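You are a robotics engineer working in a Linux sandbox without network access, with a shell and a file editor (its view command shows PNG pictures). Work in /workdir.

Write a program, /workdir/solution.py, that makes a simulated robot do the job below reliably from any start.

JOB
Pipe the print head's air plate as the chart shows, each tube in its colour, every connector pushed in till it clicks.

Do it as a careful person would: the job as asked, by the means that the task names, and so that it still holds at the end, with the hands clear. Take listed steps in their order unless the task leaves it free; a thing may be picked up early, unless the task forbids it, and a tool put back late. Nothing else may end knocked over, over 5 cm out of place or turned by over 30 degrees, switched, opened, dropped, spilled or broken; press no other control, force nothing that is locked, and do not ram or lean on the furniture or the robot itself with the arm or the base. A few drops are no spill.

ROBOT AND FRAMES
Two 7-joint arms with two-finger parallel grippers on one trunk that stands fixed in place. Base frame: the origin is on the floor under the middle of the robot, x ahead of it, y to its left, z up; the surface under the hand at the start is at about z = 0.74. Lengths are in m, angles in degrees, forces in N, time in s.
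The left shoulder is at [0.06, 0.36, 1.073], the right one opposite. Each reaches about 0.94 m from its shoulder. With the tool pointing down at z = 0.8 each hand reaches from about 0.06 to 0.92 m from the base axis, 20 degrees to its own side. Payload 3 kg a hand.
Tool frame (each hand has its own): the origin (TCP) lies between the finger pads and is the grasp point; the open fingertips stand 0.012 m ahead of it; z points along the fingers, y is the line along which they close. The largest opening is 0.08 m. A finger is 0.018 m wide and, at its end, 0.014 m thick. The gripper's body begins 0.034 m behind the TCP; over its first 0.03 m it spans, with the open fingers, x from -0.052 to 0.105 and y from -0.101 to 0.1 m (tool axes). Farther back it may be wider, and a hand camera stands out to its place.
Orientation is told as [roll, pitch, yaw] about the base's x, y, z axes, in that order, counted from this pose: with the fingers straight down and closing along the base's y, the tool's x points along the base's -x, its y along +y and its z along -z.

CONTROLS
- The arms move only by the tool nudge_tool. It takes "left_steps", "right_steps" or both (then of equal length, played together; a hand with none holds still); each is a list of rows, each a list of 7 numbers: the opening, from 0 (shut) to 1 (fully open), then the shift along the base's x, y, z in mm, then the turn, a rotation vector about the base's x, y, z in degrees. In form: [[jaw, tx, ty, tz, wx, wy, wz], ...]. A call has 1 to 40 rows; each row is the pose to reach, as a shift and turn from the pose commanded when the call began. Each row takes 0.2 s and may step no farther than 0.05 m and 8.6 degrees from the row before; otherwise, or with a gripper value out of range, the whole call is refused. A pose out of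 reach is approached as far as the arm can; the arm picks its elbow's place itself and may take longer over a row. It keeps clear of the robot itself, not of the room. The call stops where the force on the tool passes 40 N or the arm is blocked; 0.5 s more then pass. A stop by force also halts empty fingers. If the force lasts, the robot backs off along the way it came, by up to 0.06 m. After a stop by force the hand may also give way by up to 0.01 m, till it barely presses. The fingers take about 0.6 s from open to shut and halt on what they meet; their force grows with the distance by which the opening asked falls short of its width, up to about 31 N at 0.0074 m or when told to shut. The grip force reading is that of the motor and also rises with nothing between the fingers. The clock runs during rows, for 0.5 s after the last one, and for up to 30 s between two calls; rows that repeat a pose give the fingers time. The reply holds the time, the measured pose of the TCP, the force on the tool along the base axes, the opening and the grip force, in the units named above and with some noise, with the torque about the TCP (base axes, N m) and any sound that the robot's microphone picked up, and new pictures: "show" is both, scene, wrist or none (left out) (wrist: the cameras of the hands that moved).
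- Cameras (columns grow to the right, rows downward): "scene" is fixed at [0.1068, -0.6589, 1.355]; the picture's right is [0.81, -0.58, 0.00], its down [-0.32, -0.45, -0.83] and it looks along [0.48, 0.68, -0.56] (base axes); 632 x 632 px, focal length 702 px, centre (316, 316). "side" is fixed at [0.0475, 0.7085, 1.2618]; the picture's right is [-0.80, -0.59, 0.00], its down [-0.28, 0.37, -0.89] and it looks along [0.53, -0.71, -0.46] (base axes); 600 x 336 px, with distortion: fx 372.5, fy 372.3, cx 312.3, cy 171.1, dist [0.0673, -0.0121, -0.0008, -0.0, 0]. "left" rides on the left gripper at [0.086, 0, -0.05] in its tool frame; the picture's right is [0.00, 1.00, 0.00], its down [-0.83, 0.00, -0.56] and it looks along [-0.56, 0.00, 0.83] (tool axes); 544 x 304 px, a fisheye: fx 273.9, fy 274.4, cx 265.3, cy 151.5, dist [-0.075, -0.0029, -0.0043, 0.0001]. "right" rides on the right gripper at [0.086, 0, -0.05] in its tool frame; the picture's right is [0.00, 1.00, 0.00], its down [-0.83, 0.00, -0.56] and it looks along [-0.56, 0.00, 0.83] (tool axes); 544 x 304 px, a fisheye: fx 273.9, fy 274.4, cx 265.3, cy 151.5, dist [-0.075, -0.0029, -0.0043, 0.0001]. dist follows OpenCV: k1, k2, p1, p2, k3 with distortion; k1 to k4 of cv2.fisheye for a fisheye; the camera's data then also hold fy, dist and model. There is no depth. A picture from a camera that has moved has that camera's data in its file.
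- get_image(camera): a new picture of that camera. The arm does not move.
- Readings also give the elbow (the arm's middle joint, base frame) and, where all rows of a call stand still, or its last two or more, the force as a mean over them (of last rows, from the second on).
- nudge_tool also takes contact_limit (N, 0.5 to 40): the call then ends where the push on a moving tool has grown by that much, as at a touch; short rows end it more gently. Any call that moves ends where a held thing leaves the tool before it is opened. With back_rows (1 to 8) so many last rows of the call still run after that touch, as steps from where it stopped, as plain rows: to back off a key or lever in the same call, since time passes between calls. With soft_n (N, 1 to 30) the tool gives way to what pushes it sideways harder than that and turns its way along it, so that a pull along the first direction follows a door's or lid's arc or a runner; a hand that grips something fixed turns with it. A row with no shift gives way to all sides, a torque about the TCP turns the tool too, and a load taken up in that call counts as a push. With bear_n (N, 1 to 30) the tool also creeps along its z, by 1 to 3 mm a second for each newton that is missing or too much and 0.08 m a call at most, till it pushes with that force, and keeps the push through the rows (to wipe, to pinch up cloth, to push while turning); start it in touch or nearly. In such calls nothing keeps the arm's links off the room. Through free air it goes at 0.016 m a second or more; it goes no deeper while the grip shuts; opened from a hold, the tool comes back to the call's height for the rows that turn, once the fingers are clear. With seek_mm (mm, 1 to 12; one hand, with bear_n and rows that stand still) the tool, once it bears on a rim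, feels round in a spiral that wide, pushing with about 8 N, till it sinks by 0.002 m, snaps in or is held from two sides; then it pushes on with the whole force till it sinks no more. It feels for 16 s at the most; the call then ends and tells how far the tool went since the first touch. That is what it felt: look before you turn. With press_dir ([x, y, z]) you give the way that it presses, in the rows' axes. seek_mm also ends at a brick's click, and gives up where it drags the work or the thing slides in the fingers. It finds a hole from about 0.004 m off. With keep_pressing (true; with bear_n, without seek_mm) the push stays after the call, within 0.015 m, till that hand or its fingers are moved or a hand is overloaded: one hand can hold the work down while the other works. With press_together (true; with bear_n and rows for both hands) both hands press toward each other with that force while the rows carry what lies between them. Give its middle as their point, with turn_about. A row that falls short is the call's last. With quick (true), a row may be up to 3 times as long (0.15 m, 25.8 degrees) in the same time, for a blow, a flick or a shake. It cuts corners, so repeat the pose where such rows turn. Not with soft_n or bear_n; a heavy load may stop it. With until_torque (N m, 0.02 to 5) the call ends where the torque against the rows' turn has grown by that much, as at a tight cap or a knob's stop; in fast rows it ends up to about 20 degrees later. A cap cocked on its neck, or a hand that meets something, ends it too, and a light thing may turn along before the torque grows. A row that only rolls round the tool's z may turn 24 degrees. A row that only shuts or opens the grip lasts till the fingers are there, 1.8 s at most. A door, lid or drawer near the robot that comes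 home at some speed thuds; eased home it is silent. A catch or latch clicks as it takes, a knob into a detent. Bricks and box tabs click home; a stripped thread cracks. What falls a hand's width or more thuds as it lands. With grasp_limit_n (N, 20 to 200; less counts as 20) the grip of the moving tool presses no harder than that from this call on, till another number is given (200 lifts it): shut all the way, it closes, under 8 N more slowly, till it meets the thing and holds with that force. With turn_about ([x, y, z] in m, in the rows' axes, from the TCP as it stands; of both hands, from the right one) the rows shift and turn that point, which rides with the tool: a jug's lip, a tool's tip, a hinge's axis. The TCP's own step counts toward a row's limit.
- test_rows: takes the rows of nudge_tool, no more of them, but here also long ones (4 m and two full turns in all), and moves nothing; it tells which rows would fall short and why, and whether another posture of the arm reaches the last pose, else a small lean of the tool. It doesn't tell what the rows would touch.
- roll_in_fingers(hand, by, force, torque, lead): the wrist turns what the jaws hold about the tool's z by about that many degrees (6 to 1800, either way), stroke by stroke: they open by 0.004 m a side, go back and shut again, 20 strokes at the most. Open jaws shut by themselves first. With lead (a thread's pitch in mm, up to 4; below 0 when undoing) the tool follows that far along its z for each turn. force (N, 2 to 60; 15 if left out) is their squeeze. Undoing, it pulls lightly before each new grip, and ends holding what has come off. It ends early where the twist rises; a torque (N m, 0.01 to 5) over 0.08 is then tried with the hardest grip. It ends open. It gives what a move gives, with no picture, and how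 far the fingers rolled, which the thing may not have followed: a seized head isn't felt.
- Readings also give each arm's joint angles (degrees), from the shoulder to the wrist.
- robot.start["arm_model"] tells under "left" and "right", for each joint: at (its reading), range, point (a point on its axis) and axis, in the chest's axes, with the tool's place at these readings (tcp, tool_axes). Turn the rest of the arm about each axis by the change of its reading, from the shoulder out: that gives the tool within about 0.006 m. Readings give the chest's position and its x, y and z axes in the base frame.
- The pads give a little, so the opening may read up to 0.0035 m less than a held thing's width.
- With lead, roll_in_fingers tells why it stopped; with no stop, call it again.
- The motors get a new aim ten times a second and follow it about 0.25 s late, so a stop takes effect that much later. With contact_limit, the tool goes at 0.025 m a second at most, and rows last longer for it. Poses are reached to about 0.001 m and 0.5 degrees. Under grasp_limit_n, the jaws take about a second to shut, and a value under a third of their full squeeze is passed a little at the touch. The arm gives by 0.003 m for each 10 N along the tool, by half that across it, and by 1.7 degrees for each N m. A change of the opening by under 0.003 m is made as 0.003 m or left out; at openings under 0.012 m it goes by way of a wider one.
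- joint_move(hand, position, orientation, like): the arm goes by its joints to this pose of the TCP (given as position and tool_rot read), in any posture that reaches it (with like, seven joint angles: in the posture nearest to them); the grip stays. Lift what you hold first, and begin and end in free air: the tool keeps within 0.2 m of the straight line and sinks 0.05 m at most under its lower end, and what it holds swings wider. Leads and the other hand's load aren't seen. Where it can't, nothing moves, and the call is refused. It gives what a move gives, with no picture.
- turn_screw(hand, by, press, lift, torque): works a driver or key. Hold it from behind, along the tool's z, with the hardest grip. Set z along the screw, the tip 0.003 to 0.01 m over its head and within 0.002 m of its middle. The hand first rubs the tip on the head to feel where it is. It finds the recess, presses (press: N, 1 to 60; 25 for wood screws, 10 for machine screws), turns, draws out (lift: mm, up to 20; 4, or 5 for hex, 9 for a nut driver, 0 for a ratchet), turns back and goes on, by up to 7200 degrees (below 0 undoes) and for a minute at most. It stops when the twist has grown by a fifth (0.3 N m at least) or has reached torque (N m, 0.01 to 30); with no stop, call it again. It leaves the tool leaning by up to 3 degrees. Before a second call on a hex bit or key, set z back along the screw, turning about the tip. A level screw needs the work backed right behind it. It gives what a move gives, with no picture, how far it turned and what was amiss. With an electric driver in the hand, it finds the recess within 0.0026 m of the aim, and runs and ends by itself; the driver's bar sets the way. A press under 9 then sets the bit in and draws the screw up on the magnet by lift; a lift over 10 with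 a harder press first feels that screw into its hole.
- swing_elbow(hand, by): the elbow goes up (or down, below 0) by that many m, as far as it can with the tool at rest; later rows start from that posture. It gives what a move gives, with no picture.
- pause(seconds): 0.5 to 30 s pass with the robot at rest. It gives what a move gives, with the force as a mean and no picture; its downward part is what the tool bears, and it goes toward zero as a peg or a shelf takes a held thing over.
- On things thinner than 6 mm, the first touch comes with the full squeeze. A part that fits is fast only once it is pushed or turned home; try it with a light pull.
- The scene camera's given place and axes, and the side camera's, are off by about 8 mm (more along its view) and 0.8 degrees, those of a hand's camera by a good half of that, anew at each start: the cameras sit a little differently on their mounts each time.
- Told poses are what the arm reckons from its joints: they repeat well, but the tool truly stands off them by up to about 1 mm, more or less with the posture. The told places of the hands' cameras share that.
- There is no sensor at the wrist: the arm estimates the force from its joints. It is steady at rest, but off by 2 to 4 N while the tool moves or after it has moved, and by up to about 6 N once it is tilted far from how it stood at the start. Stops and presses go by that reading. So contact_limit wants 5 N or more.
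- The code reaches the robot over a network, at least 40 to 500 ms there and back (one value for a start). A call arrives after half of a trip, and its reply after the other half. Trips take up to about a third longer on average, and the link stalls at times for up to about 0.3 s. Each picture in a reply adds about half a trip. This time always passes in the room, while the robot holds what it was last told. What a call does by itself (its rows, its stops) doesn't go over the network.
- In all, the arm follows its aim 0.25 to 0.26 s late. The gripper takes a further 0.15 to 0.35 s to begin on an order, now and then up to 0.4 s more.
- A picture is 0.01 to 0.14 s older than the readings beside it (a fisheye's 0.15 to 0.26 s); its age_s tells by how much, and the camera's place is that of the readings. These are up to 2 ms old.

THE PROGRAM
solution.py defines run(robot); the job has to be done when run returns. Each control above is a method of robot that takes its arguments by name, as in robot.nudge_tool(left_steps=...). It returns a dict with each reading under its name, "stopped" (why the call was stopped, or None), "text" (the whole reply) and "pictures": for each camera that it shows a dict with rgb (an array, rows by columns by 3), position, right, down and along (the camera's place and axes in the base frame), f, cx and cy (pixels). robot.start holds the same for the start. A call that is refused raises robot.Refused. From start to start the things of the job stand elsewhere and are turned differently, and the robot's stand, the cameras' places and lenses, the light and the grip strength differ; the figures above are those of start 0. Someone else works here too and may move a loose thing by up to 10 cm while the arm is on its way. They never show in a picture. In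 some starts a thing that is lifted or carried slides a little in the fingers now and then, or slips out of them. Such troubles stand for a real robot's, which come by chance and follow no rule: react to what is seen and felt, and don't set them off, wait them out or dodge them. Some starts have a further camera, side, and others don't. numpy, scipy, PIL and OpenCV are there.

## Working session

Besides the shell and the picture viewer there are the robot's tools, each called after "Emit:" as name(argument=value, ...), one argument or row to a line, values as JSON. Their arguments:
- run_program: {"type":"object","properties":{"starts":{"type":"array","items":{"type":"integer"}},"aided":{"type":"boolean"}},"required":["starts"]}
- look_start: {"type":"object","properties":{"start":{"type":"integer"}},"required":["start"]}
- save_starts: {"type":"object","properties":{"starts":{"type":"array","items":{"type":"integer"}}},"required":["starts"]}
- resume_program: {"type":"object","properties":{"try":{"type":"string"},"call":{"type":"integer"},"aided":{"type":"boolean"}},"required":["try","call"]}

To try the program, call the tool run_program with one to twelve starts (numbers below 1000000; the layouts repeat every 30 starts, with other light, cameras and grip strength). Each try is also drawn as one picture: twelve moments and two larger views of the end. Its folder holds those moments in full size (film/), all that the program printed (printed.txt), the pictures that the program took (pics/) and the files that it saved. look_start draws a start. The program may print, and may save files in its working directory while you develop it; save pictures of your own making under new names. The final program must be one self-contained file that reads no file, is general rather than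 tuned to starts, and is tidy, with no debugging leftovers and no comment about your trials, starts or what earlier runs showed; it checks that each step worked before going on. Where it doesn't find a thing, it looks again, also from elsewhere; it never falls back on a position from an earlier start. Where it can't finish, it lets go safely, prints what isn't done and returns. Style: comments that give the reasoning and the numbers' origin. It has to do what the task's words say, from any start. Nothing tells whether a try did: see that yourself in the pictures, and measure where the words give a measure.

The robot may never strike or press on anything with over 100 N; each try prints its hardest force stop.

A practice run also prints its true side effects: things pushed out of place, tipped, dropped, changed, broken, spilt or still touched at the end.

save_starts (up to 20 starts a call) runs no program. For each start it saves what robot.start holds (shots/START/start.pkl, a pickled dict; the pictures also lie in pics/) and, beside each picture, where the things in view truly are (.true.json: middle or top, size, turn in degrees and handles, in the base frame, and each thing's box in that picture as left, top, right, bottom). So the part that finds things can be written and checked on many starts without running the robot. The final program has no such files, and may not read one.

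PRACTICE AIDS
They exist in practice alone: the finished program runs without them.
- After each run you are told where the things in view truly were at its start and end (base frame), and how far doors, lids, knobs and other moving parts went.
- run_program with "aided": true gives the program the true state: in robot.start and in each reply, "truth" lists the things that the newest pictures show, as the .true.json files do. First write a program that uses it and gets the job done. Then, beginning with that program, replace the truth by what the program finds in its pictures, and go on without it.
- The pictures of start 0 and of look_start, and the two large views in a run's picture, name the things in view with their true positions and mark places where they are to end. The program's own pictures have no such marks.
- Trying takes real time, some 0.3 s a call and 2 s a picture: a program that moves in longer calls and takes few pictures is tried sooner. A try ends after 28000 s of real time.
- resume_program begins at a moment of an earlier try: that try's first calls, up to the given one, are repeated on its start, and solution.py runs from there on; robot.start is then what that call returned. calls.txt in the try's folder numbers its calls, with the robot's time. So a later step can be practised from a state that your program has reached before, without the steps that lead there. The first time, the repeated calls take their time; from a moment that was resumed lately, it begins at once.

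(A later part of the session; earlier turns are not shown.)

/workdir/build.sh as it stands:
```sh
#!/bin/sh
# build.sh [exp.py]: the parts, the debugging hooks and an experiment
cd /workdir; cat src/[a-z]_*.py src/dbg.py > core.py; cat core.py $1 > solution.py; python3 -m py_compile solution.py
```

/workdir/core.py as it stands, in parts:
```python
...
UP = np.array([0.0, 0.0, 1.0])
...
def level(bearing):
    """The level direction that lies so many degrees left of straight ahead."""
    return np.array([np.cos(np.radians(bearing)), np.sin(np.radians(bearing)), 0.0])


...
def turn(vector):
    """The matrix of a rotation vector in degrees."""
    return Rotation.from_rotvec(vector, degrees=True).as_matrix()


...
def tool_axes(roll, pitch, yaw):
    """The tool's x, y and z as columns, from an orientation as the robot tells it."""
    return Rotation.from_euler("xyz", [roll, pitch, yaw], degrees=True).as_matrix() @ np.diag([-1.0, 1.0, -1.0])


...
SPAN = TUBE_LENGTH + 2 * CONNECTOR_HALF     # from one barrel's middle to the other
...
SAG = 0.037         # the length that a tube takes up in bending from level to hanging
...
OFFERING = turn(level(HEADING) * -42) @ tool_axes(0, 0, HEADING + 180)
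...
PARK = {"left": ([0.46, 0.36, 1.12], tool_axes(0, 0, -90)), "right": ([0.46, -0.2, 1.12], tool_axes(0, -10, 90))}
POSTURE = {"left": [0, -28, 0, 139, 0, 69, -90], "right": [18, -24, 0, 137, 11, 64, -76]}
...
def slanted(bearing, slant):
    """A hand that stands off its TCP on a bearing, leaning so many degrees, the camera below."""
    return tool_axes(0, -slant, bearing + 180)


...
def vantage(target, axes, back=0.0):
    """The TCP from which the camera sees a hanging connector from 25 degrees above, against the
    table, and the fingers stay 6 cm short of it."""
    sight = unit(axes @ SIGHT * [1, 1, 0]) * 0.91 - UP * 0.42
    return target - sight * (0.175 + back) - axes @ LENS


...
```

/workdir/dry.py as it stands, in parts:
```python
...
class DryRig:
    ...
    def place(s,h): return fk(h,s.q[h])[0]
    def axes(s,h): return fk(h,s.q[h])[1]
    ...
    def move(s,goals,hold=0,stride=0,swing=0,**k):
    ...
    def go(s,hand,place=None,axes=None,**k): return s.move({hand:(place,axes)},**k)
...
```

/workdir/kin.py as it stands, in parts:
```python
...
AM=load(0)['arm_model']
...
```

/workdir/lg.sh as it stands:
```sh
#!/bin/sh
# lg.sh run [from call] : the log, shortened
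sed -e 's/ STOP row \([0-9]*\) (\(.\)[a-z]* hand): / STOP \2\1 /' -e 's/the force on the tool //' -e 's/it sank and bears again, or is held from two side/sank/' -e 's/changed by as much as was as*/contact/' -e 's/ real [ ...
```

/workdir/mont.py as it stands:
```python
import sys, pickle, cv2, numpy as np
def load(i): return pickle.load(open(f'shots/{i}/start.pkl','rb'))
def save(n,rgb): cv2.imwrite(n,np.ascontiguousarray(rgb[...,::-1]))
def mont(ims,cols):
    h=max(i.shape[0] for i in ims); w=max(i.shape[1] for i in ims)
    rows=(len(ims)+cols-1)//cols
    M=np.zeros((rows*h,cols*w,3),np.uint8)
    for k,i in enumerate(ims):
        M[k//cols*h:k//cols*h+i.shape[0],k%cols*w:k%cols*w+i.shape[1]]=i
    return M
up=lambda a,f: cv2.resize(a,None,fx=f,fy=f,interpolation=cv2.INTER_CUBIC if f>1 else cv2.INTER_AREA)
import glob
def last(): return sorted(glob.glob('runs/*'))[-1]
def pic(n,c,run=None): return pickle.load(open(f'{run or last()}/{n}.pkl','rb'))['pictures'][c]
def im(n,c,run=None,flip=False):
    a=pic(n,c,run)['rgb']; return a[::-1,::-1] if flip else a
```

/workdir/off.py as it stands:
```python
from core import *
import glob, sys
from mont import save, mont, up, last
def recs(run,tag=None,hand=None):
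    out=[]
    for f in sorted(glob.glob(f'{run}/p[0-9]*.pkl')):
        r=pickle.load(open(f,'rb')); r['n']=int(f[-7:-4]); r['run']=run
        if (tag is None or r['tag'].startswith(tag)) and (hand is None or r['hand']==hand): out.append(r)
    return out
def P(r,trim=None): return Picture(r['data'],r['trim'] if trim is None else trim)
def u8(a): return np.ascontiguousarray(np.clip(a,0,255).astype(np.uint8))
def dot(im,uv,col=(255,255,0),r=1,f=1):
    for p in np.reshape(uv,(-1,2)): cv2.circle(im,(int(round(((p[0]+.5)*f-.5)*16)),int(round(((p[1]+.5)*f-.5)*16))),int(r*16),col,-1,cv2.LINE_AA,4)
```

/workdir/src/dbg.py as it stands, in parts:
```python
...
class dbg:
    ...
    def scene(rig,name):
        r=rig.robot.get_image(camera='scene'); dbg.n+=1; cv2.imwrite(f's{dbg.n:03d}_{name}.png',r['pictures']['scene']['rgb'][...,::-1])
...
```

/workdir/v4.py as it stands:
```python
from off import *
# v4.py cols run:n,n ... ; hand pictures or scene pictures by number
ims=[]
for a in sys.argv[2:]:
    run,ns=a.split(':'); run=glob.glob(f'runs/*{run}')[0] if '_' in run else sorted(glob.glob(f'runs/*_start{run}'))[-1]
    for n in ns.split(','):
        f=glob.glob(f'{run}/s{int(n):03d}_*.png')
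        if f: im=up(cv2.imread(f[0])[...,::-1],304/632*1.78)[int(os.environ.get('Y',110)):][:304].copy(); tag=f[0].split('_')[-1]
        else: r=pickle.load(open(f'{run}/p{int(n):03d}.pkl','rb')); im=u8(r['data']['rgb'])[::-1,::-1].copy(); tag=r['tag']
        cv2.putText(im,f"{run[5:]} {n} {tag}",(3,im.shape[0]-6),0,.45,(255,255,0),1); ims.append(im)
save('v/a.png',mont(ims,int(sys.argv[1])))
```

View /workdir/start0/pics/000_scene.png

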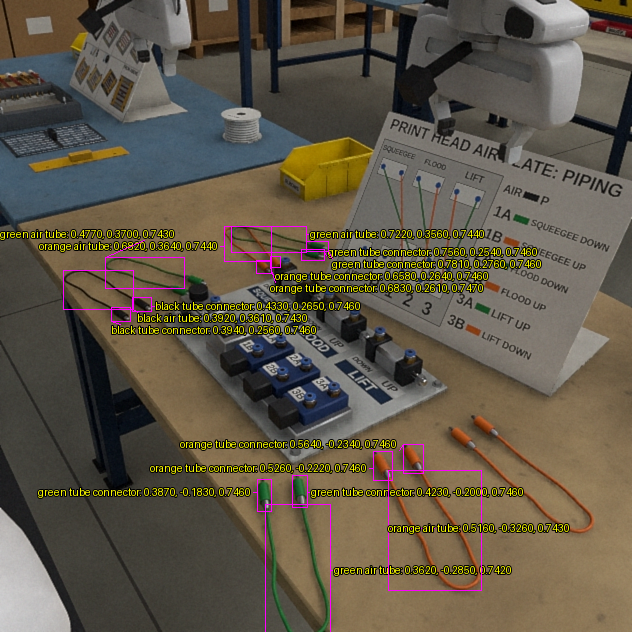

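```bash
cd /workdir && ./lg.sh 023_start7 2; ls runs/023_start7 | tr '\n' ' '; echo; ./lg.sh 023_start15 2; ls runs/023_start15 | tr '\n' ' '
```

```text
== FLOOD DOWN call 239 t 444.2|best left green 0.0 [0.658,0.164,0.744] -34.8582 0.118|over -1.0 0.8854|locate 258 off [-3.9,-6.7,-2.9] tilt [-3.1,1.3] 0.98 0.85 tilt 3|held 262 [9.0,-4.7]|port FLOOD DOWN 2 [-0.567,-0.224,0.795]|held 270 [6.7,-5.1] tip [-0.5,0.0,2.7] |call 272 510.2 STOP r5 sank ['snap']|held 272 [6.7,-5.1] tip [1.0,1.5,-8.4] snap|locate 282 off [1.9,-8.3,-0.6] tilt [-11.3,-4.1] 0.87 0.85 tilt 12|held 286 [6.4,-4.7]|port 2A 2 [-0.443,0.104,0.747]|held 299 [6.3,-4.7] tip [0.0,-0.2,1.5] |call 300 563.9 STOP r5 sank|held 300 [6.3,-4.7] tip [-0.2,0.2,-8.9] |call 302 567.6 STOP  ['snap']|call 302 OFF right 0.0086 0 [-46,45,48,118,7,49,-124]|call 303 OFF right 0.0086 0 [-46,45,48,118,7,49,-124]|held 303 [6.3,-4.7] tip [0.0,0.3,-10.4] snap
== FLOOD UP call 315 t 591.1|best left orange inf|best right orange 0.0 [0.568,-0.458,0.744] 64.0361 0.048|over 0.0 0.8878|call 327 614.3 STOP r9 contact|locate 338 off [2.3,9.9,-6.8] tilt [-1.7,1.9] 1.0 0.92 tilt 3|handed call 343 t 645.8 l [0.502,-0.038,1.16] [72,90,178] r [0.5,-0.019,1.36] [0,-20,90]|call 347 652.4 STOP  ['thud']|locate 359 off [-17.4,-35.9,-36.6] tilt [12.6,-0.2] 0.82 0.89 tilt 13|held 363 [7.0,-4.4]|call 364 685.2 STOP l15 the held thing left the tool; the commanded pose  ['thud']|TROUBLE a move was stopped: stopped in row 15 (left hand): the held thing left the tool; the commanded pose is now the measured one|call 364 t 685.2 l [0.728,-0.15,1.248] [42,0,-155] r [0.705,-0.2,1.026] [0,-37,60]|
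cal.pkl calls.txt film film.png log.txt p004.pkl p006.pkl p008.pkl p010.pkl p012.pkl p015.pkl p017.pkl p019.pkl p026.pkl p031.pkl p041.pkl p043.pkl p047.pkl p050.pkl p052.pkl p065.pkl p067.pkl p071.pkl p079.pkl p081.pkl p092.pkl p094.pkl p099.pkl p109.pkl p111.pkl p115.pkl p118.pkl p120.pkl p133.pkl p135.pkl p139.pkl p147.pkl p149.pkl p158.pkl p165.pkl p167.pkl p172.pkl p182.pkl p184.pkl p188.pkl p191.pkl p193.pkl p206.pkl p208.pkl p212.pkl p219.pkl p221.pkl p226.pkl p232.pkl p239.pkl p241.pkl p246.pkl p256.pkl p258.pkl p262.pkl p265.pkl p267.pkl p280.pkl p282.pkl p286.pkl p294.pkl p296.pkl p301.pkl p308.pkl p315.pkl p317.pkl p320.pkl p325.pkl p336.pkl p338.pkl p341.pkl p357.pkl p359.pkl p363.pkl pics printed.txt s160_comb.png s234_comb.png s310_comb.png s342_hand.png s346_letgo.png s350_turned.png s365_end.png solution.py 
== AIR call 24 t 43.3|best left black -1.0 [0.292,0.201,0.744] -102.0753 0.118|over -1.0 0.7654|locate 43 off [-3.3,-9.2,-0.9] tilt [0.1,1.9] 0.62 0.89 tilt 2|held 47 [9.0,-6.3]|port AIR 2 [-0.63,-0.176,0.426]|held 55 [8.9,-5.9] tip [0.4,-0.3,2.5] |call 56 SHORT left  (row 1: the arm would meet the other arm; short by 0.006 m and 0.0 degrees)|call 56 OFF left 0.0059 0 [7,-15,31,150,84,24,-189]|call 57 105.0 STOP r5 sank ['snap']|held 57 [8.9,-5.9] tip [0.5,0.4,-10.2] snap|locate 67 off [5.8,11.4,-2.9] tilt [-11.0,-8.9] 0.45 0.48 tilt 10|locate 71 off [1.8,-4.8,-0.9] tilt [-10.2,-2.2] 0.41 0.78 tilt 10|locate 75 off [3.5,17.5,-3.8] tilt [-10.4,-4.7] 0.48 0.49 tilt 10|TROUBLE no black connector hangs where it should|call 75 t 129.6 l [0.401,0.01,1.019] [42,0,-155] r [0.425,-0.064,0.979] [0,-25,100]|
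cal.pkl calls.txt film film.png log.txt p005.pkl p007.pkl p009.pkl p011.pkl p013.pkl p016.pkl p018.pkl p020.pkl p026.pkl p031.pkl p041.pkl p043.pkl p047.pkl p050.pkl p052.pkl p065.pkl p067.pkl p069.pkl p071.pkl p073.pkl p075.pkl pics printed.txt s076_end.png solution.py 
```

```bash
cd /workdir && python3 v4.py 3 023_start7:336,341,342,346,350,357,363,365 023_start15:65,67,69,71
```

```text
(no output)
```

View /workdir/v/a.png

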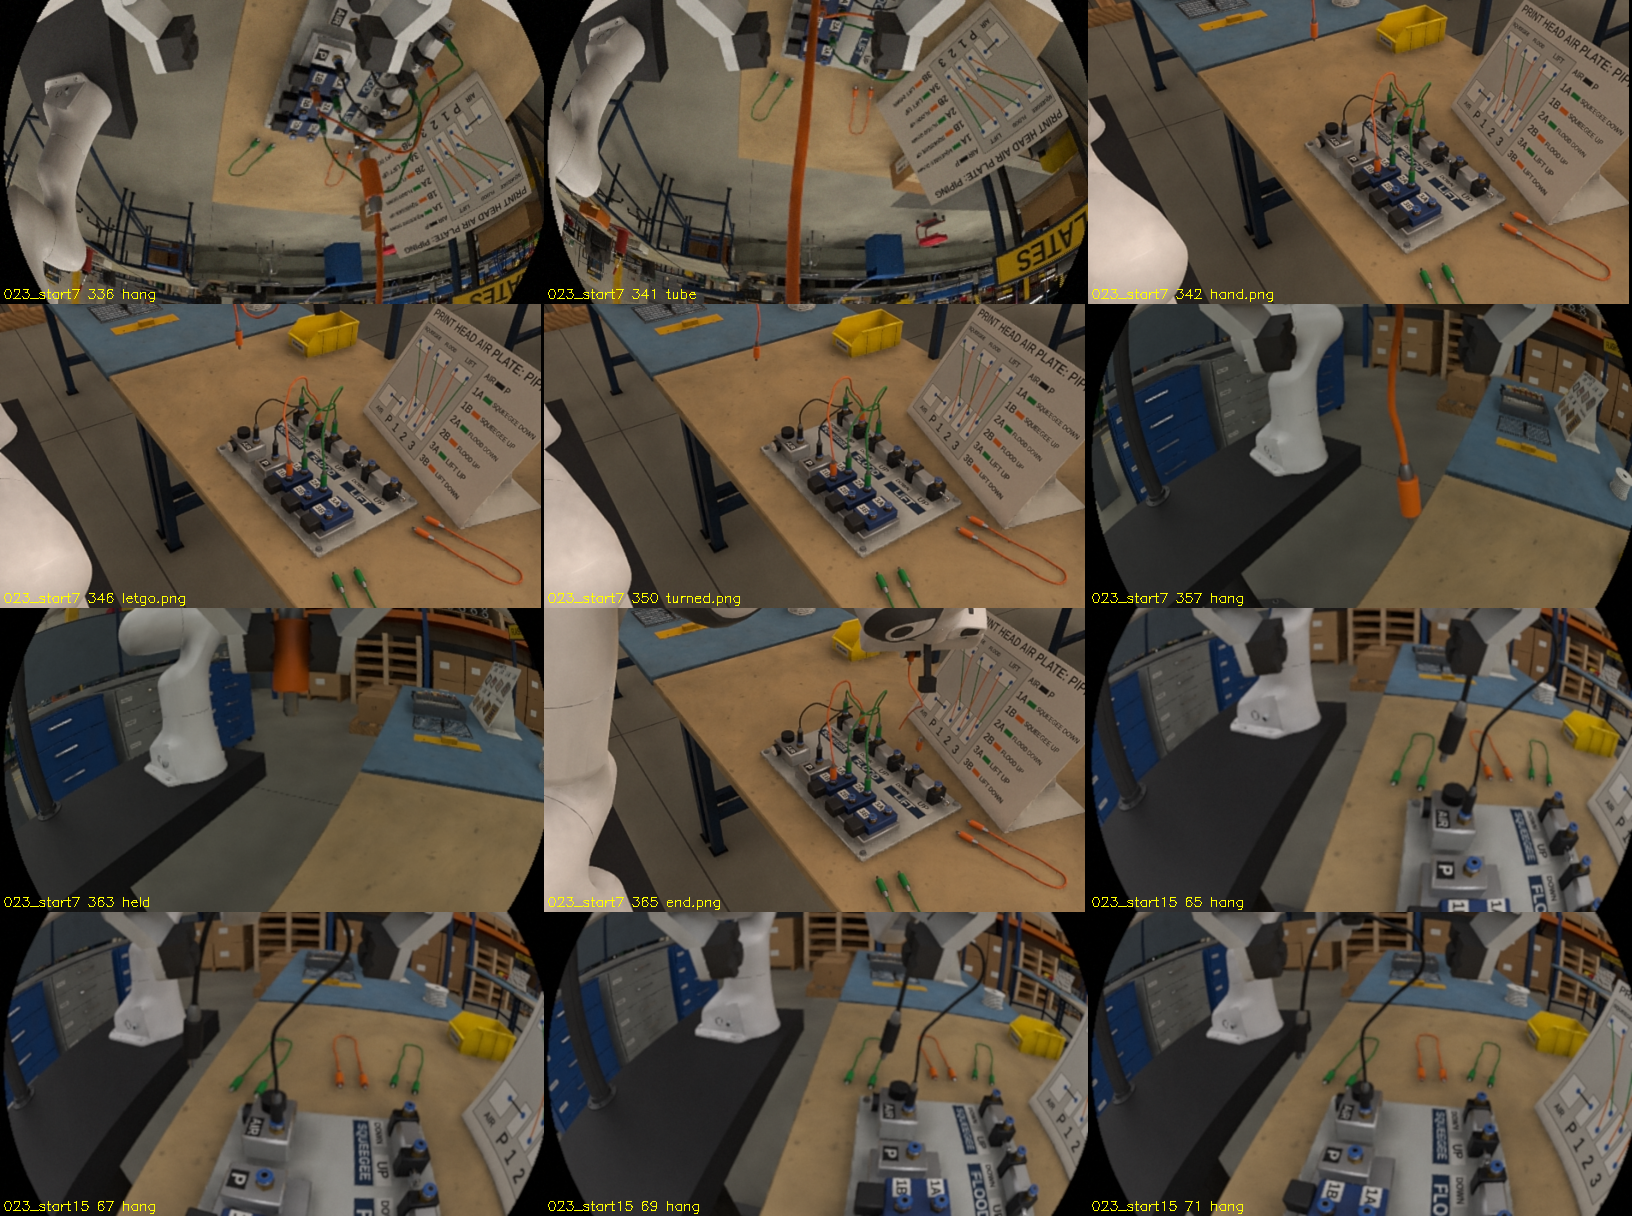

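```bash
cd /workdir && cat kin.py dry.py off.py; python3 -c "
import pickle
s=pickle.load(open('shots/0/start.pkl','rb'))
print([j['range'] for j in s['arm_model']['left']['joints']] if 'joints' in s['arm_model']['left'] else s['arm_model']['left'])
"
```

```text
from off import *
from mont import load
AM=load(0)['arm_model']
def fk(h,q,frames=False):
    m=AM[h]; R=np.eye(3); t=np.zeros(3); ax=[];pt=[]
    for a,p,q0,qi in zip(m['axis'],m['point'],m['at'],q):
        a=R@unit(a); p=R@np.array(p)+t; ax.append(a); pt.append(p+[0,0,1.073]); Q=turn(a*(qi-q0)); R=Q@R; t=Q@(t-p)+p
    tcp=R@np.array(m['tcp'])+t+[0,0,1.073]; A=R@np.array(m['tool_axes']).T
    return (tcp,A,np.array(ax),np.array(pt)) if frames else (tcp,A)
RANGE=np.array(AM['right']['range'])
def step_to(h,q,p,R,n=None):
    "least-norm tracking along a straight line"
    q=np.array(q,float); p0,R0=fk(h,q); w=Rotation.from_matrix(R@R0.T).as_rotvec()
    n=n or int(max(np.linalg.norm(p-p0)/.02,np.degrees(np.linalg.norm(w))/4))+2
    for t in list(np.arange(1,n+1)/n)+[1,1]:
        tcp,A,ax,pt=fk(h,q,True); e=np.r_[p0+(p-p0)*t-tcp,.3*Rotation.from_matrix(Rotation.from_rotvec(w*t).as_matrix()@R0@A.T).as_rotvec()]
        J=np.r_[np.cross(ax,tcp-pt).T,.3*ax.T]
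        q+=np.degrees(J.T@np.linalg.solve(J@J.T+1e-4*np.eye(6),e))
    return q
def wrist(h,q): return fk(h,q,True)[3][4]
from kin import *
import core
def hand_spheres(op):
    S=[]
    for s in (1,-1):
        S+=[(0,s*(op/2+8),4,10),(0,s*(op/2+12),-10,11),(0,s*(op/2+18),-26,13)]
    S+=[(0,y,z,23) for y in range(-78,79,13) for z in (-60,-78)]
    S+=[(-40,y,z,13) for y in(-5,5) for z in (-50,-60,-70)]+[(98,0,-64,20)]+[(x,0,-98+(x-35)*.5,7) for x in (40,55,70,85)]
    S+=[(0,0,z,45) for z in range(-135,-251,-19)]+[(-48,-48,-128,22),(-35,-35,-130,24)]
    return np.array(S,float)/1000
def arm_spheres(h,q,op):
    tcp,A,ax,pt=fk(h,q,True); S=hand_spheres(op*1000); out=[np.c_[tcp+S[:,:3]@A.T,S[:,3]]]
    w=pt[4]; out.append([[*(w+ax[5]*t),.058] for t in(-.035,0,.035)]); out.append([[*(w-ax[4]*t*np.sign(ax[4]@(w-pt[3]))),.06] for t in np.arange(.05,.39,.05)])
    return np.concatenate(out)
def gap(a,b):
    D=np.linalg.norm(a[:,None,:3]-b[None,:,:3],axis=-1)-a[:,None,3]-b[None,:,3]; i,j=np.unravel_index(D.argmin(),D.shape); return D.min(),i,j
_t=np.linspace(0,1,16)[:,None]
def fore(q):
    a,b=(fk(h,q[h],True)[3] for h in('left','right'))
    return np.linalg.norm((a[3]+_t*(a[4]-a[3]))[:,None]-(b[3]+_t*(b[4]-b[3]))[None],axis=-1).min()
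class DryRig:
    def __init__(s,start):
        s.q={h:np.array(start[h+'_joint angles'],float) for h in('left','right')}; s.jaw={'left':1,'right':1}; s.op={'left':.08,'right':.08}; s.heard=''; s.log=[]; s.trim={}; s.reply={}; s.n=0
    def place(s,h): return fk(h,s.q[h])[0]
    def axes(s,h): return fk(h,s.q[h])[1]
    def opening(s,h): return s.op[h]
    def move(s,goals,hold=0,stride=0,swing=0,**k):
        if 'seek_mm' in k: s.heard+='snap'
        P0={h:fk(h,s.q[h]) for h in goals}; G={h:(P0[h][0] if p is None else np.array(p,float),P0[h][1] if R is None else R) for h,(p,R) in goals.items()}
        W={h:Rotation.from_matrix(G[h][1]@P0[h][1].T).as_rotvec() for h in G}
        n=int(max(max(np.linalg.norm(G[h][0]-P0[h][0])/.03,np.degrees(np.linalg.norm(W[h]))/6) for h in G))+1
        f=sys._getframe(1)
        while f.f_code.co_name in('go','set_jaw','stem_to','park','<listcomp>'): f=f.f_back
        where=f'{f.f_code.co_name}:{f.f_lineno}'
        for h in G:
            if s.jaw[h]>0: s.op[h]=s.jaw[h]*.08
        for t in np.arange(1,n+1)/n:
            for h in G: s.q[h]=step_to(h,s.q[h],P0[h][0]+(G[h][0]-P0[h][0])*t,Rotation.from_rotvec(W[h]*t).as_matrix()@P0[h][1],1)
            L,Rr=(arm_spheres(h,s.q[h],s.op[h]) for h in('left','right'))
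            s.log.append((where,dbg.tube,gap(L,Rr),{h:s.q[h].copy() for h in G},{h:np.linalg.norm(s.place(h)-G[h][0]) if t==1 else 0 for h in G},fore(s.q)))
        return True
    def go(s,hand,place=None,axes=None,**k): return s.move({hand:(place,axes)},**k)
    def set_jaw(s,h,o): s.jaw[h]=o/.08; s.op[h]=o if o else (.012 if sys._getframe(1).f_code.co_name=='take' else .0027)
    def settle(s,h,q): s.q[h]=step_to(h,q,*fk(h,s.q[h]))
    def wait(s,t): pass
    def look(s,h): return None
for n in('say','state','scene','held'): setattr(dbg,n,lambda *a:None)
core.Piper.in_hand=lambda s,c,h,p=None:h
HK=1
core.tube_offset=lambda *a:np.zeros(3)
core.TableMap=lambda *a:None; core.find_collar=lambda *a:None

def swivel(h,deg):
    q=step_to(h,[0,-30,0,140,0,70,-90 if h=='left' else -80],np.array(PARK[h][0]),PARK[h][1])
    def ang(q):
        pt=fk(h,q,True)[3]; a=unit(pt[4]-pt[0]); e=pt[3]-pt[0]; side=unit(np.cross(UP,a))*(1 if h=='left' else -1); return np.degrees(np.arctan2(e@side,e@np.cross(a,np.cross(UP,a))/np.linalg.norm(np.cross(UP,a))))
    for _ in range(300):
        d=deg-ang(q)
        if abs(d)<.3: break
        tcp,A,ax,pt=fk(h,q,True); n=np.linalg.svd(np.r_[np.cross(ax,tcp-pt).T,ax.T])[2][-1]
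        n*=np.sign((ang(q+n*.1)-ang(q))*d); q=step_to(h,q+n*min(abs(d),3),np.array(PARK[h][0]),PARK[h][1],1)
    return q.round().astype(int).tolist()
def dry(mid,which=range(7)):
    p=Piper.__new__(Piper); p.rig=DryRig({h+'_joint angles':POSTURE[h] for h in POSTURE}); p.plate=Plate([*mid,COLLAR_TOP],0); p.seated={}; dbg.tube=''
    def bp(T,plate,hand,colour,fe,failed):
        if hand=='left' and k>=4: return None
        return plate.at(0,.33 if hand=='left' else -.27),-90 if hand=='left' else 90,None,fe[HK]
    core.best_pinch=bp; core.spot_connector=lambda pics,c,g,r:(g,1); core.fit_connector=lambda pics,c,g:(g,1)
    for k in which: dbg.tube=CHART[k][2]; p.pipe(*CHART[k])
    return p.rig.log
CORNERS=((.47,.035),(.63,.035),(.47,-.17),(.63,-.17))
def report(which=range(7),corners=CORNERS,gapmin=.015,qmin=8,foremin=.235):
    bad={}
    for ci,mid in enumerate(corners):
      for where,tube,(g,i,j),q,e,ff in dry(mid,which):
        tube=f'{ci}:{tube}'; fn=where
        if g<gapmin: bad.setdefault((fn,'gap'),[]).append((round(g*1000),tube,int(i),int(j)))
        if ff<foremin: bad.setdefault((fn,'fore'),[]).append((round(ff*1000),tube))
        for h in q:
            RG=np.array(AM[h]['range']); m=np.minimum(q[h]-RG[:,0],RG[:,1]-q[h])
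            if m.min()<qmin: bad.setdefault((fn,f'{h} q{m.argmin()+1}'),[]).append((round(m.min()),tube))
            if e[h]>.002: bad.setdefault((fn,f'{h} reach'),[]).append((-round(e[h]*1000),tube))
    for k,v in bad.items(): print(' ',*k,min(v),' '.join(sorted({x[1] for x in v})))
if __name__=='__main__':
    for l,r in ((0,0),(15,-10),(30,0)):
        POSTURE['left'],POSTURE['right']=swivel('left',l),swivel('right',r); print('==',l,r,POSTURE); report((0,1,2,4,6))
from core import *
import glob, sys
from mont import save, mont, up, last
def recs(run,tag=None,hand=None):
    out=[]
    for f in sorted(glob.glob(f'{run}/p[0-9]*.pkl')):
        r=pickle.load(open(f,'rb')); r['n']=int(f[-7:-4]); r['run']=run
        if (tag is None or r['tag'].startswith(tag)) and (hand is None or r['hand']==hand): out.append(r)
    return out
def P(r,trim=None): return Picture(r['data'],r['trim'] if trim is None else trim)
def u8(a): return np.ascontiguousarray(np.clip(a,0,255).astype(np.uint8))
def dot(im,uv,col=(255,255,0),r=1,f=1):
    for p in np.reshape(uv,(-1,2)): cv2.circle(im,(int(round(((p[0]+.5)*f-.5)*16)),int(round(((p[1]+.5)*f-.5)*16))),int(r*16),col,-1,cv2.LINE_AA,4)
{'at': [-3.75, -7.9, -2.14, 126.78, -0.34, 61.11, -5.72], 'range': [[-164.0, 164.0], [-99.0, 99.0], [-164.0, 164.0], [6.0, 174.0], [-164.0, 164.0], [-33.0, 179.0], [-209.0, 119.0]], 'point': [[0.06, 0.36, 0.0], [0.06, 0.36, 0.0], [0.0167, 0.3572, 0.313], [0.098, 0.3656, 0.3243], [0.4721, 0.4035, 0.211], [0.4721, 0.4035, 0.211], [0.5597, 0.4123, 0.104]], 'axis': [[0.0, 0.0, -1.0], [-0.0655, 0.9979, 0.0], [0.1371, 0.009, -0.9905], [-0.1024, 0.9947, -0.0051], [-0.8712, -0.0872, 0.4831], [-0.0996, 0.995, 0.0], [-0.0001, 0.0, 1.0]], 'slides': [False, False, False, False, False, False, False], 'tcp': [0.5597, 0.4123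, 0.004], 'tool_axes': [[-1.0, 0.0001, -0.0001], [0.0001, 1.0, 0.0], [0.0001, 0.0, -1.0]]}
```

```bash
cd /workdir && ./build.sh && cat > t33.py <<'E'
from dry import *
def lean(beta,deg,side):
    # hand with camera towards the other hand, leaning away from it
    b=beta+180 if side=='left' else beta
    return slanted(b,deg)@turn([0,0,180])
def sim(beta,H,barrel=False,end=.8,verbose=False):
    r=DryRig({h+'_joint angles':POSTURE[h] for h in POSTURE}); dbg.tube=''; e=level(beta); H=np.array(H)
    F=turn([0,0,180]) if barrel else np.eye(3)
    r.go('right',[.5,-.35,1.15],tool_axes(0,0,50))
    r.go('right',H,lean(beta,0,'right')@F)
    c=H-e*.035-UP*.291; A=lean(beta,90,'left')
    r.go('left',vantage(c,A,.06),tool_axes(0,0,-90)); n0=len(r.log)
    for s in(.055,-.055): r.go('left',vantage(c,A)+A[:,1]*s,A)
    P=c+UP*.118; r.go('left',P-e*.06,A); r.go('left',P,A)
    M=(P+H)/2
    for t in np.linspace(0,end,7)[1:]:
        a=np.radians(78-156*t); ch=.18*(e*np.cos(a)+UP*np.sin(a))
        r.move({'left':(M-ch/2,lean(beta,90*(1-t),'left')),'right':(M+ch/2,lean(beta,90*t,'right')@F)})
    qe=dict(r.q)
    r.go('right',r.place('right')-r.axes('right')[:,2]*.06)
    r.go('right',PARK['right'][0],PARK['right'][1])
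    r.go('left',[.45,.2,1.25],OFFERING)
    out={}
    for h in('left','right'):
        RG=np.array(AM[h]['range']); m=np.array([np.minimum(l[3][h]-RG[:,0],RG[:,1]-l[3][h]) for l in r.log if h in l[3]]); out[h]=(int(m.min()),int(np.unravel_index(m.argmin(),m.shape)[1])+1)
    print(beta,H.tolist(),barrel,out,'gap',round(min(l[2][0] for l in r.log)*1000),'fore',round(min(l[5] for l in r.log)*1000),'err',round(max(max(l[4].values()) for l in r.log)*1000),*[qe[h].round().astype(int).tolist() for h in qe],*[r.q[h].round().astype(int).tolist() for h in qe])
if __name__=='__main__':
  for beta in(-20,-40,-60,-75,-120,-140):
    for b in (False,True): sim(beta,(.56,-.05,1.36),b)
E
python3 t33.py | sed 's/, /,/g'
```

```text
-20 [0.56,-0.05,1.36] False {'left': (-73,6),'right': (-90,4)} gap 25 fore 279 err 74 [-99,-48,77,57,-110,-106,-10] [9,75,73,5,7,147,91] [-86,-39,60,115,-106,-94,-9] [26,101,11,-84,-3,159,-69]
-20 [0.56,-0.05,1.36] True {'left': (-73,6),'right': (-89,4)} gap 74 fore 290 err 211 [-99,-48,77,57,-110,-106,-11] [0,71,76,20,7,139,-91] [-87,-39,60,115,-105,-94,-9] [39,98,20,-83,-30,156,-84]
-40 [0.56,-0.05,1.36] False {'left': (-81,6),'right': (-89,4)} gap 72 fore 355 err 54 [-112,-54,65,46,-89,-114,-27] [16,81,48,-18,36,141,102] [-101,-58,59,116,-91,-113,-13] [12,102,0,-83,26,157,-53]
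-40 [0.56,-0.05,1.36] True {'left': (-81,6),'right': (20,4)} gap 101 fore 352 err 54 [-112,-54,65,46,-89,-114,-27] [-6,34,23,68,50,118,-112] [-101,-58,59,116,-91,-113,-13] [-7,-26,22,137,21,67,-85]
-60 [0.56,-0.05,1.36] False {'left': (-81,6),'right': (23,7)} gap 72 fore 370 err 62 [-119,-49,80,43,-94,-115,-46] [-14,16,26,95,60,99,66] [-97,-52,60,116,-96,-107,-12] [-11,-27,26,137,23,68,-86]
-60 [0.56,-0.05,1.36] True {'left': (-81,6),'right': (37,4)} gap 101 fore 379 err 62 [-119,-49,80,43,-94,-115,-46] [-2,15,11,95,63,102,-115] [-97,-52,60,116,-96,-107,-12] [-3,-26,19,137,19,66,-83]
-75 [0.56,-0.05,1.36] False {'left': (-69,6),'right': (7,7)} gap 72 fore 392 err 518 [-34,-16,63,148,-172,-48,-14] [-11,4,19,110,70,88,66] [-40,-14,35,111,-130,-71,7] [-5,-26,20,137,20,67,-84]
-75 [0.56,-0.05,1.36] True {'left': (-69,6),'right': (37,4)} gap 101 fore 390 err 518 [-34,-16,63,148,-172,-48,-14] [2,4,6,110,70,89,-114] [-40,-14,35,111,-130,-71,7] [-2,-25,18,137,19,66,-83]
-120 [0.56,-0.05,1.36] False {'left': (-79,7),'right': (-142,7)} gap 66 fore 385 err 0 [23,33,5,31,17,115,95] [17,-21,8,137,99,36,70] [4,-40,5,140,43,62,199] [-38,-37,47,135,38,76,262]
-120 [0.56,-0.05,1.36] True {'left': (-79,7),'right': (29,4)} gap 99 fore 384 err 0 [23,33,5,31,17,115,95] [32,-21,-5,137,97,31,-111] [4,-40,5,140,43,62,199] [13,-24,5,137,13,65,-78]
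-140 [0.56,-0.05,1.36] False {'left': (-92,4),'right': (-17,7)} gap 36 fore 264 err 159 [49,64,36,-37,-31,147,77] [89,-29,-48,149,25,-26,-222] [65,67,42,-87,-60,133,203] [-44,-41,50,134,41,79,-101]
-140 [0.56,-0.05,1.36] True {'left': (-92,4),'right': (3,6)} gap 54 fore 254 err 159 [49,64,36,-37,-31,147,77] [101,-35,-53,147,43,-30,-62] [65,67,42,-87,-60,133,203] [21,-24,-3,137,9,64,-75]
```

```bash
cd /workdir && grep handed runs/023_start7/log.txt; sed -n '326,352p' runs/023_start7/calls.txt | cut -c1-150; cat runs/023_start7/printed.txt | head; python3 - <<'E'
import pickle,glob
for n in (325,336,338,341,357):
    r=pickle.load(open(f'/workdir/runs/023_start7/p{n}.pkl','rb'))['reply']; print(n,r['left_position'],r['left_joint angles'],r['left_elbow'],r['right_joint angles'])
E
```

```text
  handed call 343 t 645.8 real 1406 l [0.502,-0.038,1.16] [72,90,178] op 0.0019 q [4,-8,28,136,125,58,43] r [0.5,-0.019,1.36] [0,-20,90] op 0.0022 q [18,-4,12,84,18,89,-58]
326 611.5 s nudge_tool
327 614.3 s nudge_tool
328 616.3 s nudge_tool
329 620.2 s nudge_tool
330 621.5 s nudge_tool
331 623.8 s nudge_tool
332 628.1 s nudge_tool
333 630.5 s nudge_tool
334 635.2 s nudge_tool
335 636.7 s nudge_tool
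336 636.9 s get_image
337 639.0 s nudge_tool
338 639.2 s get_image
339 641.1 s nudge_tool
340 643.2 s nudge_tool
341 643.4 s get_image
342 643.8 s get_image
343 645.8 s nudge_tool
344 648.0 s nudge_tool
345 649.7 s nudge_tool
346 649.9 s get_image
347 652.4 s nudge_tool
348 653.7 s nudge_tool
349 658.9 s nudge_tool
350 659.1 s get_image
351 660.8 s nudge_tool
352 661.9 s joint_move
not done: a move was stopped: stopped in row 15 (left hand): the held thing left the tool; the commanded pose is now the measured one
325 [0.46, 0.3599, 1.1202] [-0.3, -28.1, 0.4, 139.5, 0.0, 68.5, -90.0] [-0.0161, 0.359, 1.3909] [-2.2, 24.4, -7.7, 132.8, 8.0, 23.3, -80.8]
336 [0.4187, 0.0403, 1.0352] [4.4, -10.6, 21.3, 158.5, 127.1, 73.0, 27.1] [0.0749, 0.329, 1.3978] [18.3, -3.5, 12.4, 83.9, 18.1, 88.6, -58.1]
338 [0.5254, 0.0687, 1.0354] [-0.7, 3.5, 16.2, 142.6, 115.3, 72.9, 29.9] [0.159, 0.3379, 1.3841] [18.3, -3.5, 12.4, 83.9, 18.1, 88.6, -58.1]
341 [0.5025, -0.0381, 1.1601] [3.6, -8.4, 27.9, 135.6, 124.8, 57.6, 43.1] [0.084, 0.32, 1.3961] [18.3, -3.5, 12.4, 84.0, 18.1, 88.6, -58.1]
357 [0.449, 0.0867, 1.2507] [26.8, -33.3, 2.1, 137.2, 35.4, 45.9, -144.1] [-0.035, 0.4041, 1.3819] [30.7, -1.2, 5.8, 118.7, 28.1, 62.5, -96.6]
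```

```bash
cd /workdir && cat > t33.py <<'E'
from dry import *
def sim(beta,H,fe=.088):
    r=DryRig({h+'_joint angles':POSTURE[h] for h in POSTURE}); dbg.tube=''; e=level(beta); H=np.array(H)
    r.go('right',[.5,-.35,1.15],tool_axes(0,0,50))
    r.go('right',H,slanted(beta,0))
    c=H-e*.035-UP*(SPAN-fe-SAG); A=slanted(beta+180,90)@turn([0,0,180])
    r.go('left',vantage(c,A,.06),tool_axes(0,0,-10)); r.go('left',vantage(c,A,.03),A)
    for s in(.055,-.055): r.go('left',vantage(c,A)+A[:,1]*s,A)
    P=c+UP*.118
    for s in(.04,-.04): r.go('left',P-e*.06+A[:,1]*s-UP*.03,A)
    r.go('left',P,A)
    ax=np.cross(UP,e); ch=H-P; B=r.axes('right')
    for t in np.linspace(0,1,6)[1:]:
        L=P+UP*.05*t; r.move({'left':(L,turn(ax*80*t)@A),'right':(L+turn(ax*130*t)@ch,turn(ax*80*t)@B)})
    qe=dict(r.q)
    r.go('right',r.place('right')-r.axes('right')[:,2]*.06)
    r.go('right',PARK['right'][0],PARK['right'][1])
    r.go('left',[.46,.2,1.28],tool_axes(0,0,-50)); r.go('left',[.45,.2,1.25],OFFERING)
    out={}
    for h in('left','right'):
        RG=np.array(AM[h]['range']); m=np.array([np.minimum(l[3][h]-RG[:,0],RG[:,1]-l[3][h]) for l in r.log if h in l[3]]); i=np.unravel_index(m.argmin(),m.shape); out[h]=(int(m.min()),int(i[1])+1,[l[0] for l in r.log if h in l[3]][i[0]])
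    g=min(r.log,key=lambda l:l[2][0])
    print(beta,H.tolist(),fe,out,'gap',round(g[2][0]*1000),g[0],'fore',round(min(l[5] for l in r.log)*1000),'err',round(max(max(l[4].values()) for l in r.log)*1000),*[qe[h].round().astype(int).tolist() for h in qe])
for H in((.47,-.03,1.36),(.5,.0,1.36),(.5,-.05,1.36)):
  for beta in(-105,-115,-125): sim(beta,H)
sim(-115,(.47,-.03,1.36),.108)
E
python3 t33.py | sed 's/, /,/g'
```

```text
-105 [0.47,-0.03,1.36] 0.088 {'left': (9,7,'sim:14'),'right': (19,4,'sim:16')} gap 70 sim:14 fore 366 err 0 [-11,-5,45,93,13,87,109] [39,-27,-14,149,101,47,-126]
-115 [0.47,-0.03,1.36] 0.088 {'left': (18,7,'sim:14'),'right': (16,4,'sim:16')} gap 70 sim:14 fore 365 err 0 [-5,-1,41,90,11,89,101] [50,-31,-17,150,116,31,-135]
-125 [0.47,-0.03,1.36] 0.088 {'left': (26,7,'sim:14'),'right': (10,4,'sim:17')} gap 70 sim:14 fore 362 err 0 [0,2,37,87,9,91,92] [51,-31,-13,149,138,22,-150]
-105 [0.5,0.0,1.36] 0.088 {'left': (12,7,'sim:14'),'right': (25,4,'sim:16')} gap 70 sim:14 fore 365 err 0 [-8,-3,39,92,11,88,106] [33,-18,-6,142,105,49,-127]
-115 [0.5,0.0,1.36] 0.088 {'left': (21,7,'sim:14'),'right': (22,4,'sim:16')} gap 70 sim:14 fore 363 err 0 [-3,1,35,88,10,90,98] [42,-22,-10,144,119,35,-134]
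-125 [0.5,0.0,1.36] 0.088 {'left': (30,7,'sim:14'),'right': (18,4,'sim:17')} gap 70 sim:14 fore 359 err 0 [2,4,31,85,8,92,89] [50,-23,-12,142,139,24,-149]
-105 [0.5,-0.05,1.36] 0.088 {'left': (5,7,'sim:14'),'right': (23,4,'sim:16')} gap 70 sim:14 fore 367 err 0 [-2,5,41,85,6,87,114] [33,-23,-13,146,98,52,-125]
-115 [0.5,-0.05,1.36] 0.088 {'left': (14,7,'sim:14'),'right': (18,4,'sim:16')} gap 70 sim:14 fore 366 err 0 [3,7,36,82,5,90,104] [44,-27,-17,148,110,37,-131]
-125 [0.5,-0.05,1.36] 0.088 {'left': (23,7,'sim:14'),'right': (14,4,'sim:17')} gap 70 sim:14 fore 364 err 0 [8,10,32,77,5,93,95] [57,-30,-24,147,131,22,-148]
-115 [0.47,-0.03,1.36] 0.108 {'left': (17,7,'sim:14'),'right': (19,4,'sim:17')} gap 55 sim:11 fore 352 err 0 [-4,0,41,86,10,92,102] [48,-30,-14,146,113,29,-129]
```

```bash
cd /workdir && grep -rhoi "heard[^]]\{0,60\}" runs/*/log.txt runs/*/printed.txt 2>/dev/null | sed 's/[0-9.]\+/N/g' | sort | uniq -c | sort -rn | head; python3 - <<'E'
import pickle,glob,json
import numpy as np
rows=[]
for s in range(30):
    f=glob.glob(f'/workdir/shots/{s}/pics/*scene.true.json')+glob.glob(f'/workdir/shots/{s}/*scene.true.json')
    if not f: continue
    t=json.load(open(f[0])); 
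    if s==0: print(type(t), [x['name'] for x in (t if isinstance(t,list) else t['things'])])
E
python3 -c "
import pickle; p=pickle.load(open('/workdir/plates.pkl','rb')); print(type(p), list(p.items())[:2] if isinstance(p,dict) else p[:2])"
```

```text
     44 heard: snap'
      6 heard: snap
      4 heard: pop'
      2 heard: thud'
<class 'dict'> ['black air tube', 'black tube connector', 'black tube connector', 'green air tube', 'green tube connector', 'green tube connector', 'orange air tube', 'orange tube connector', 'orange tube connector', 'green air tube', 'green tube connector', 'green tube connector', 'orange air tube', 'orange tube connector', 'orange tube connector', 'green air tube']
<class 'dict'> [(0, (np.float64(0.571), np.float64(0.029), np.float64(0.0))), (1, (np.float64(0.519), np.float64(-0.123), np.float64(1.0)))]
```

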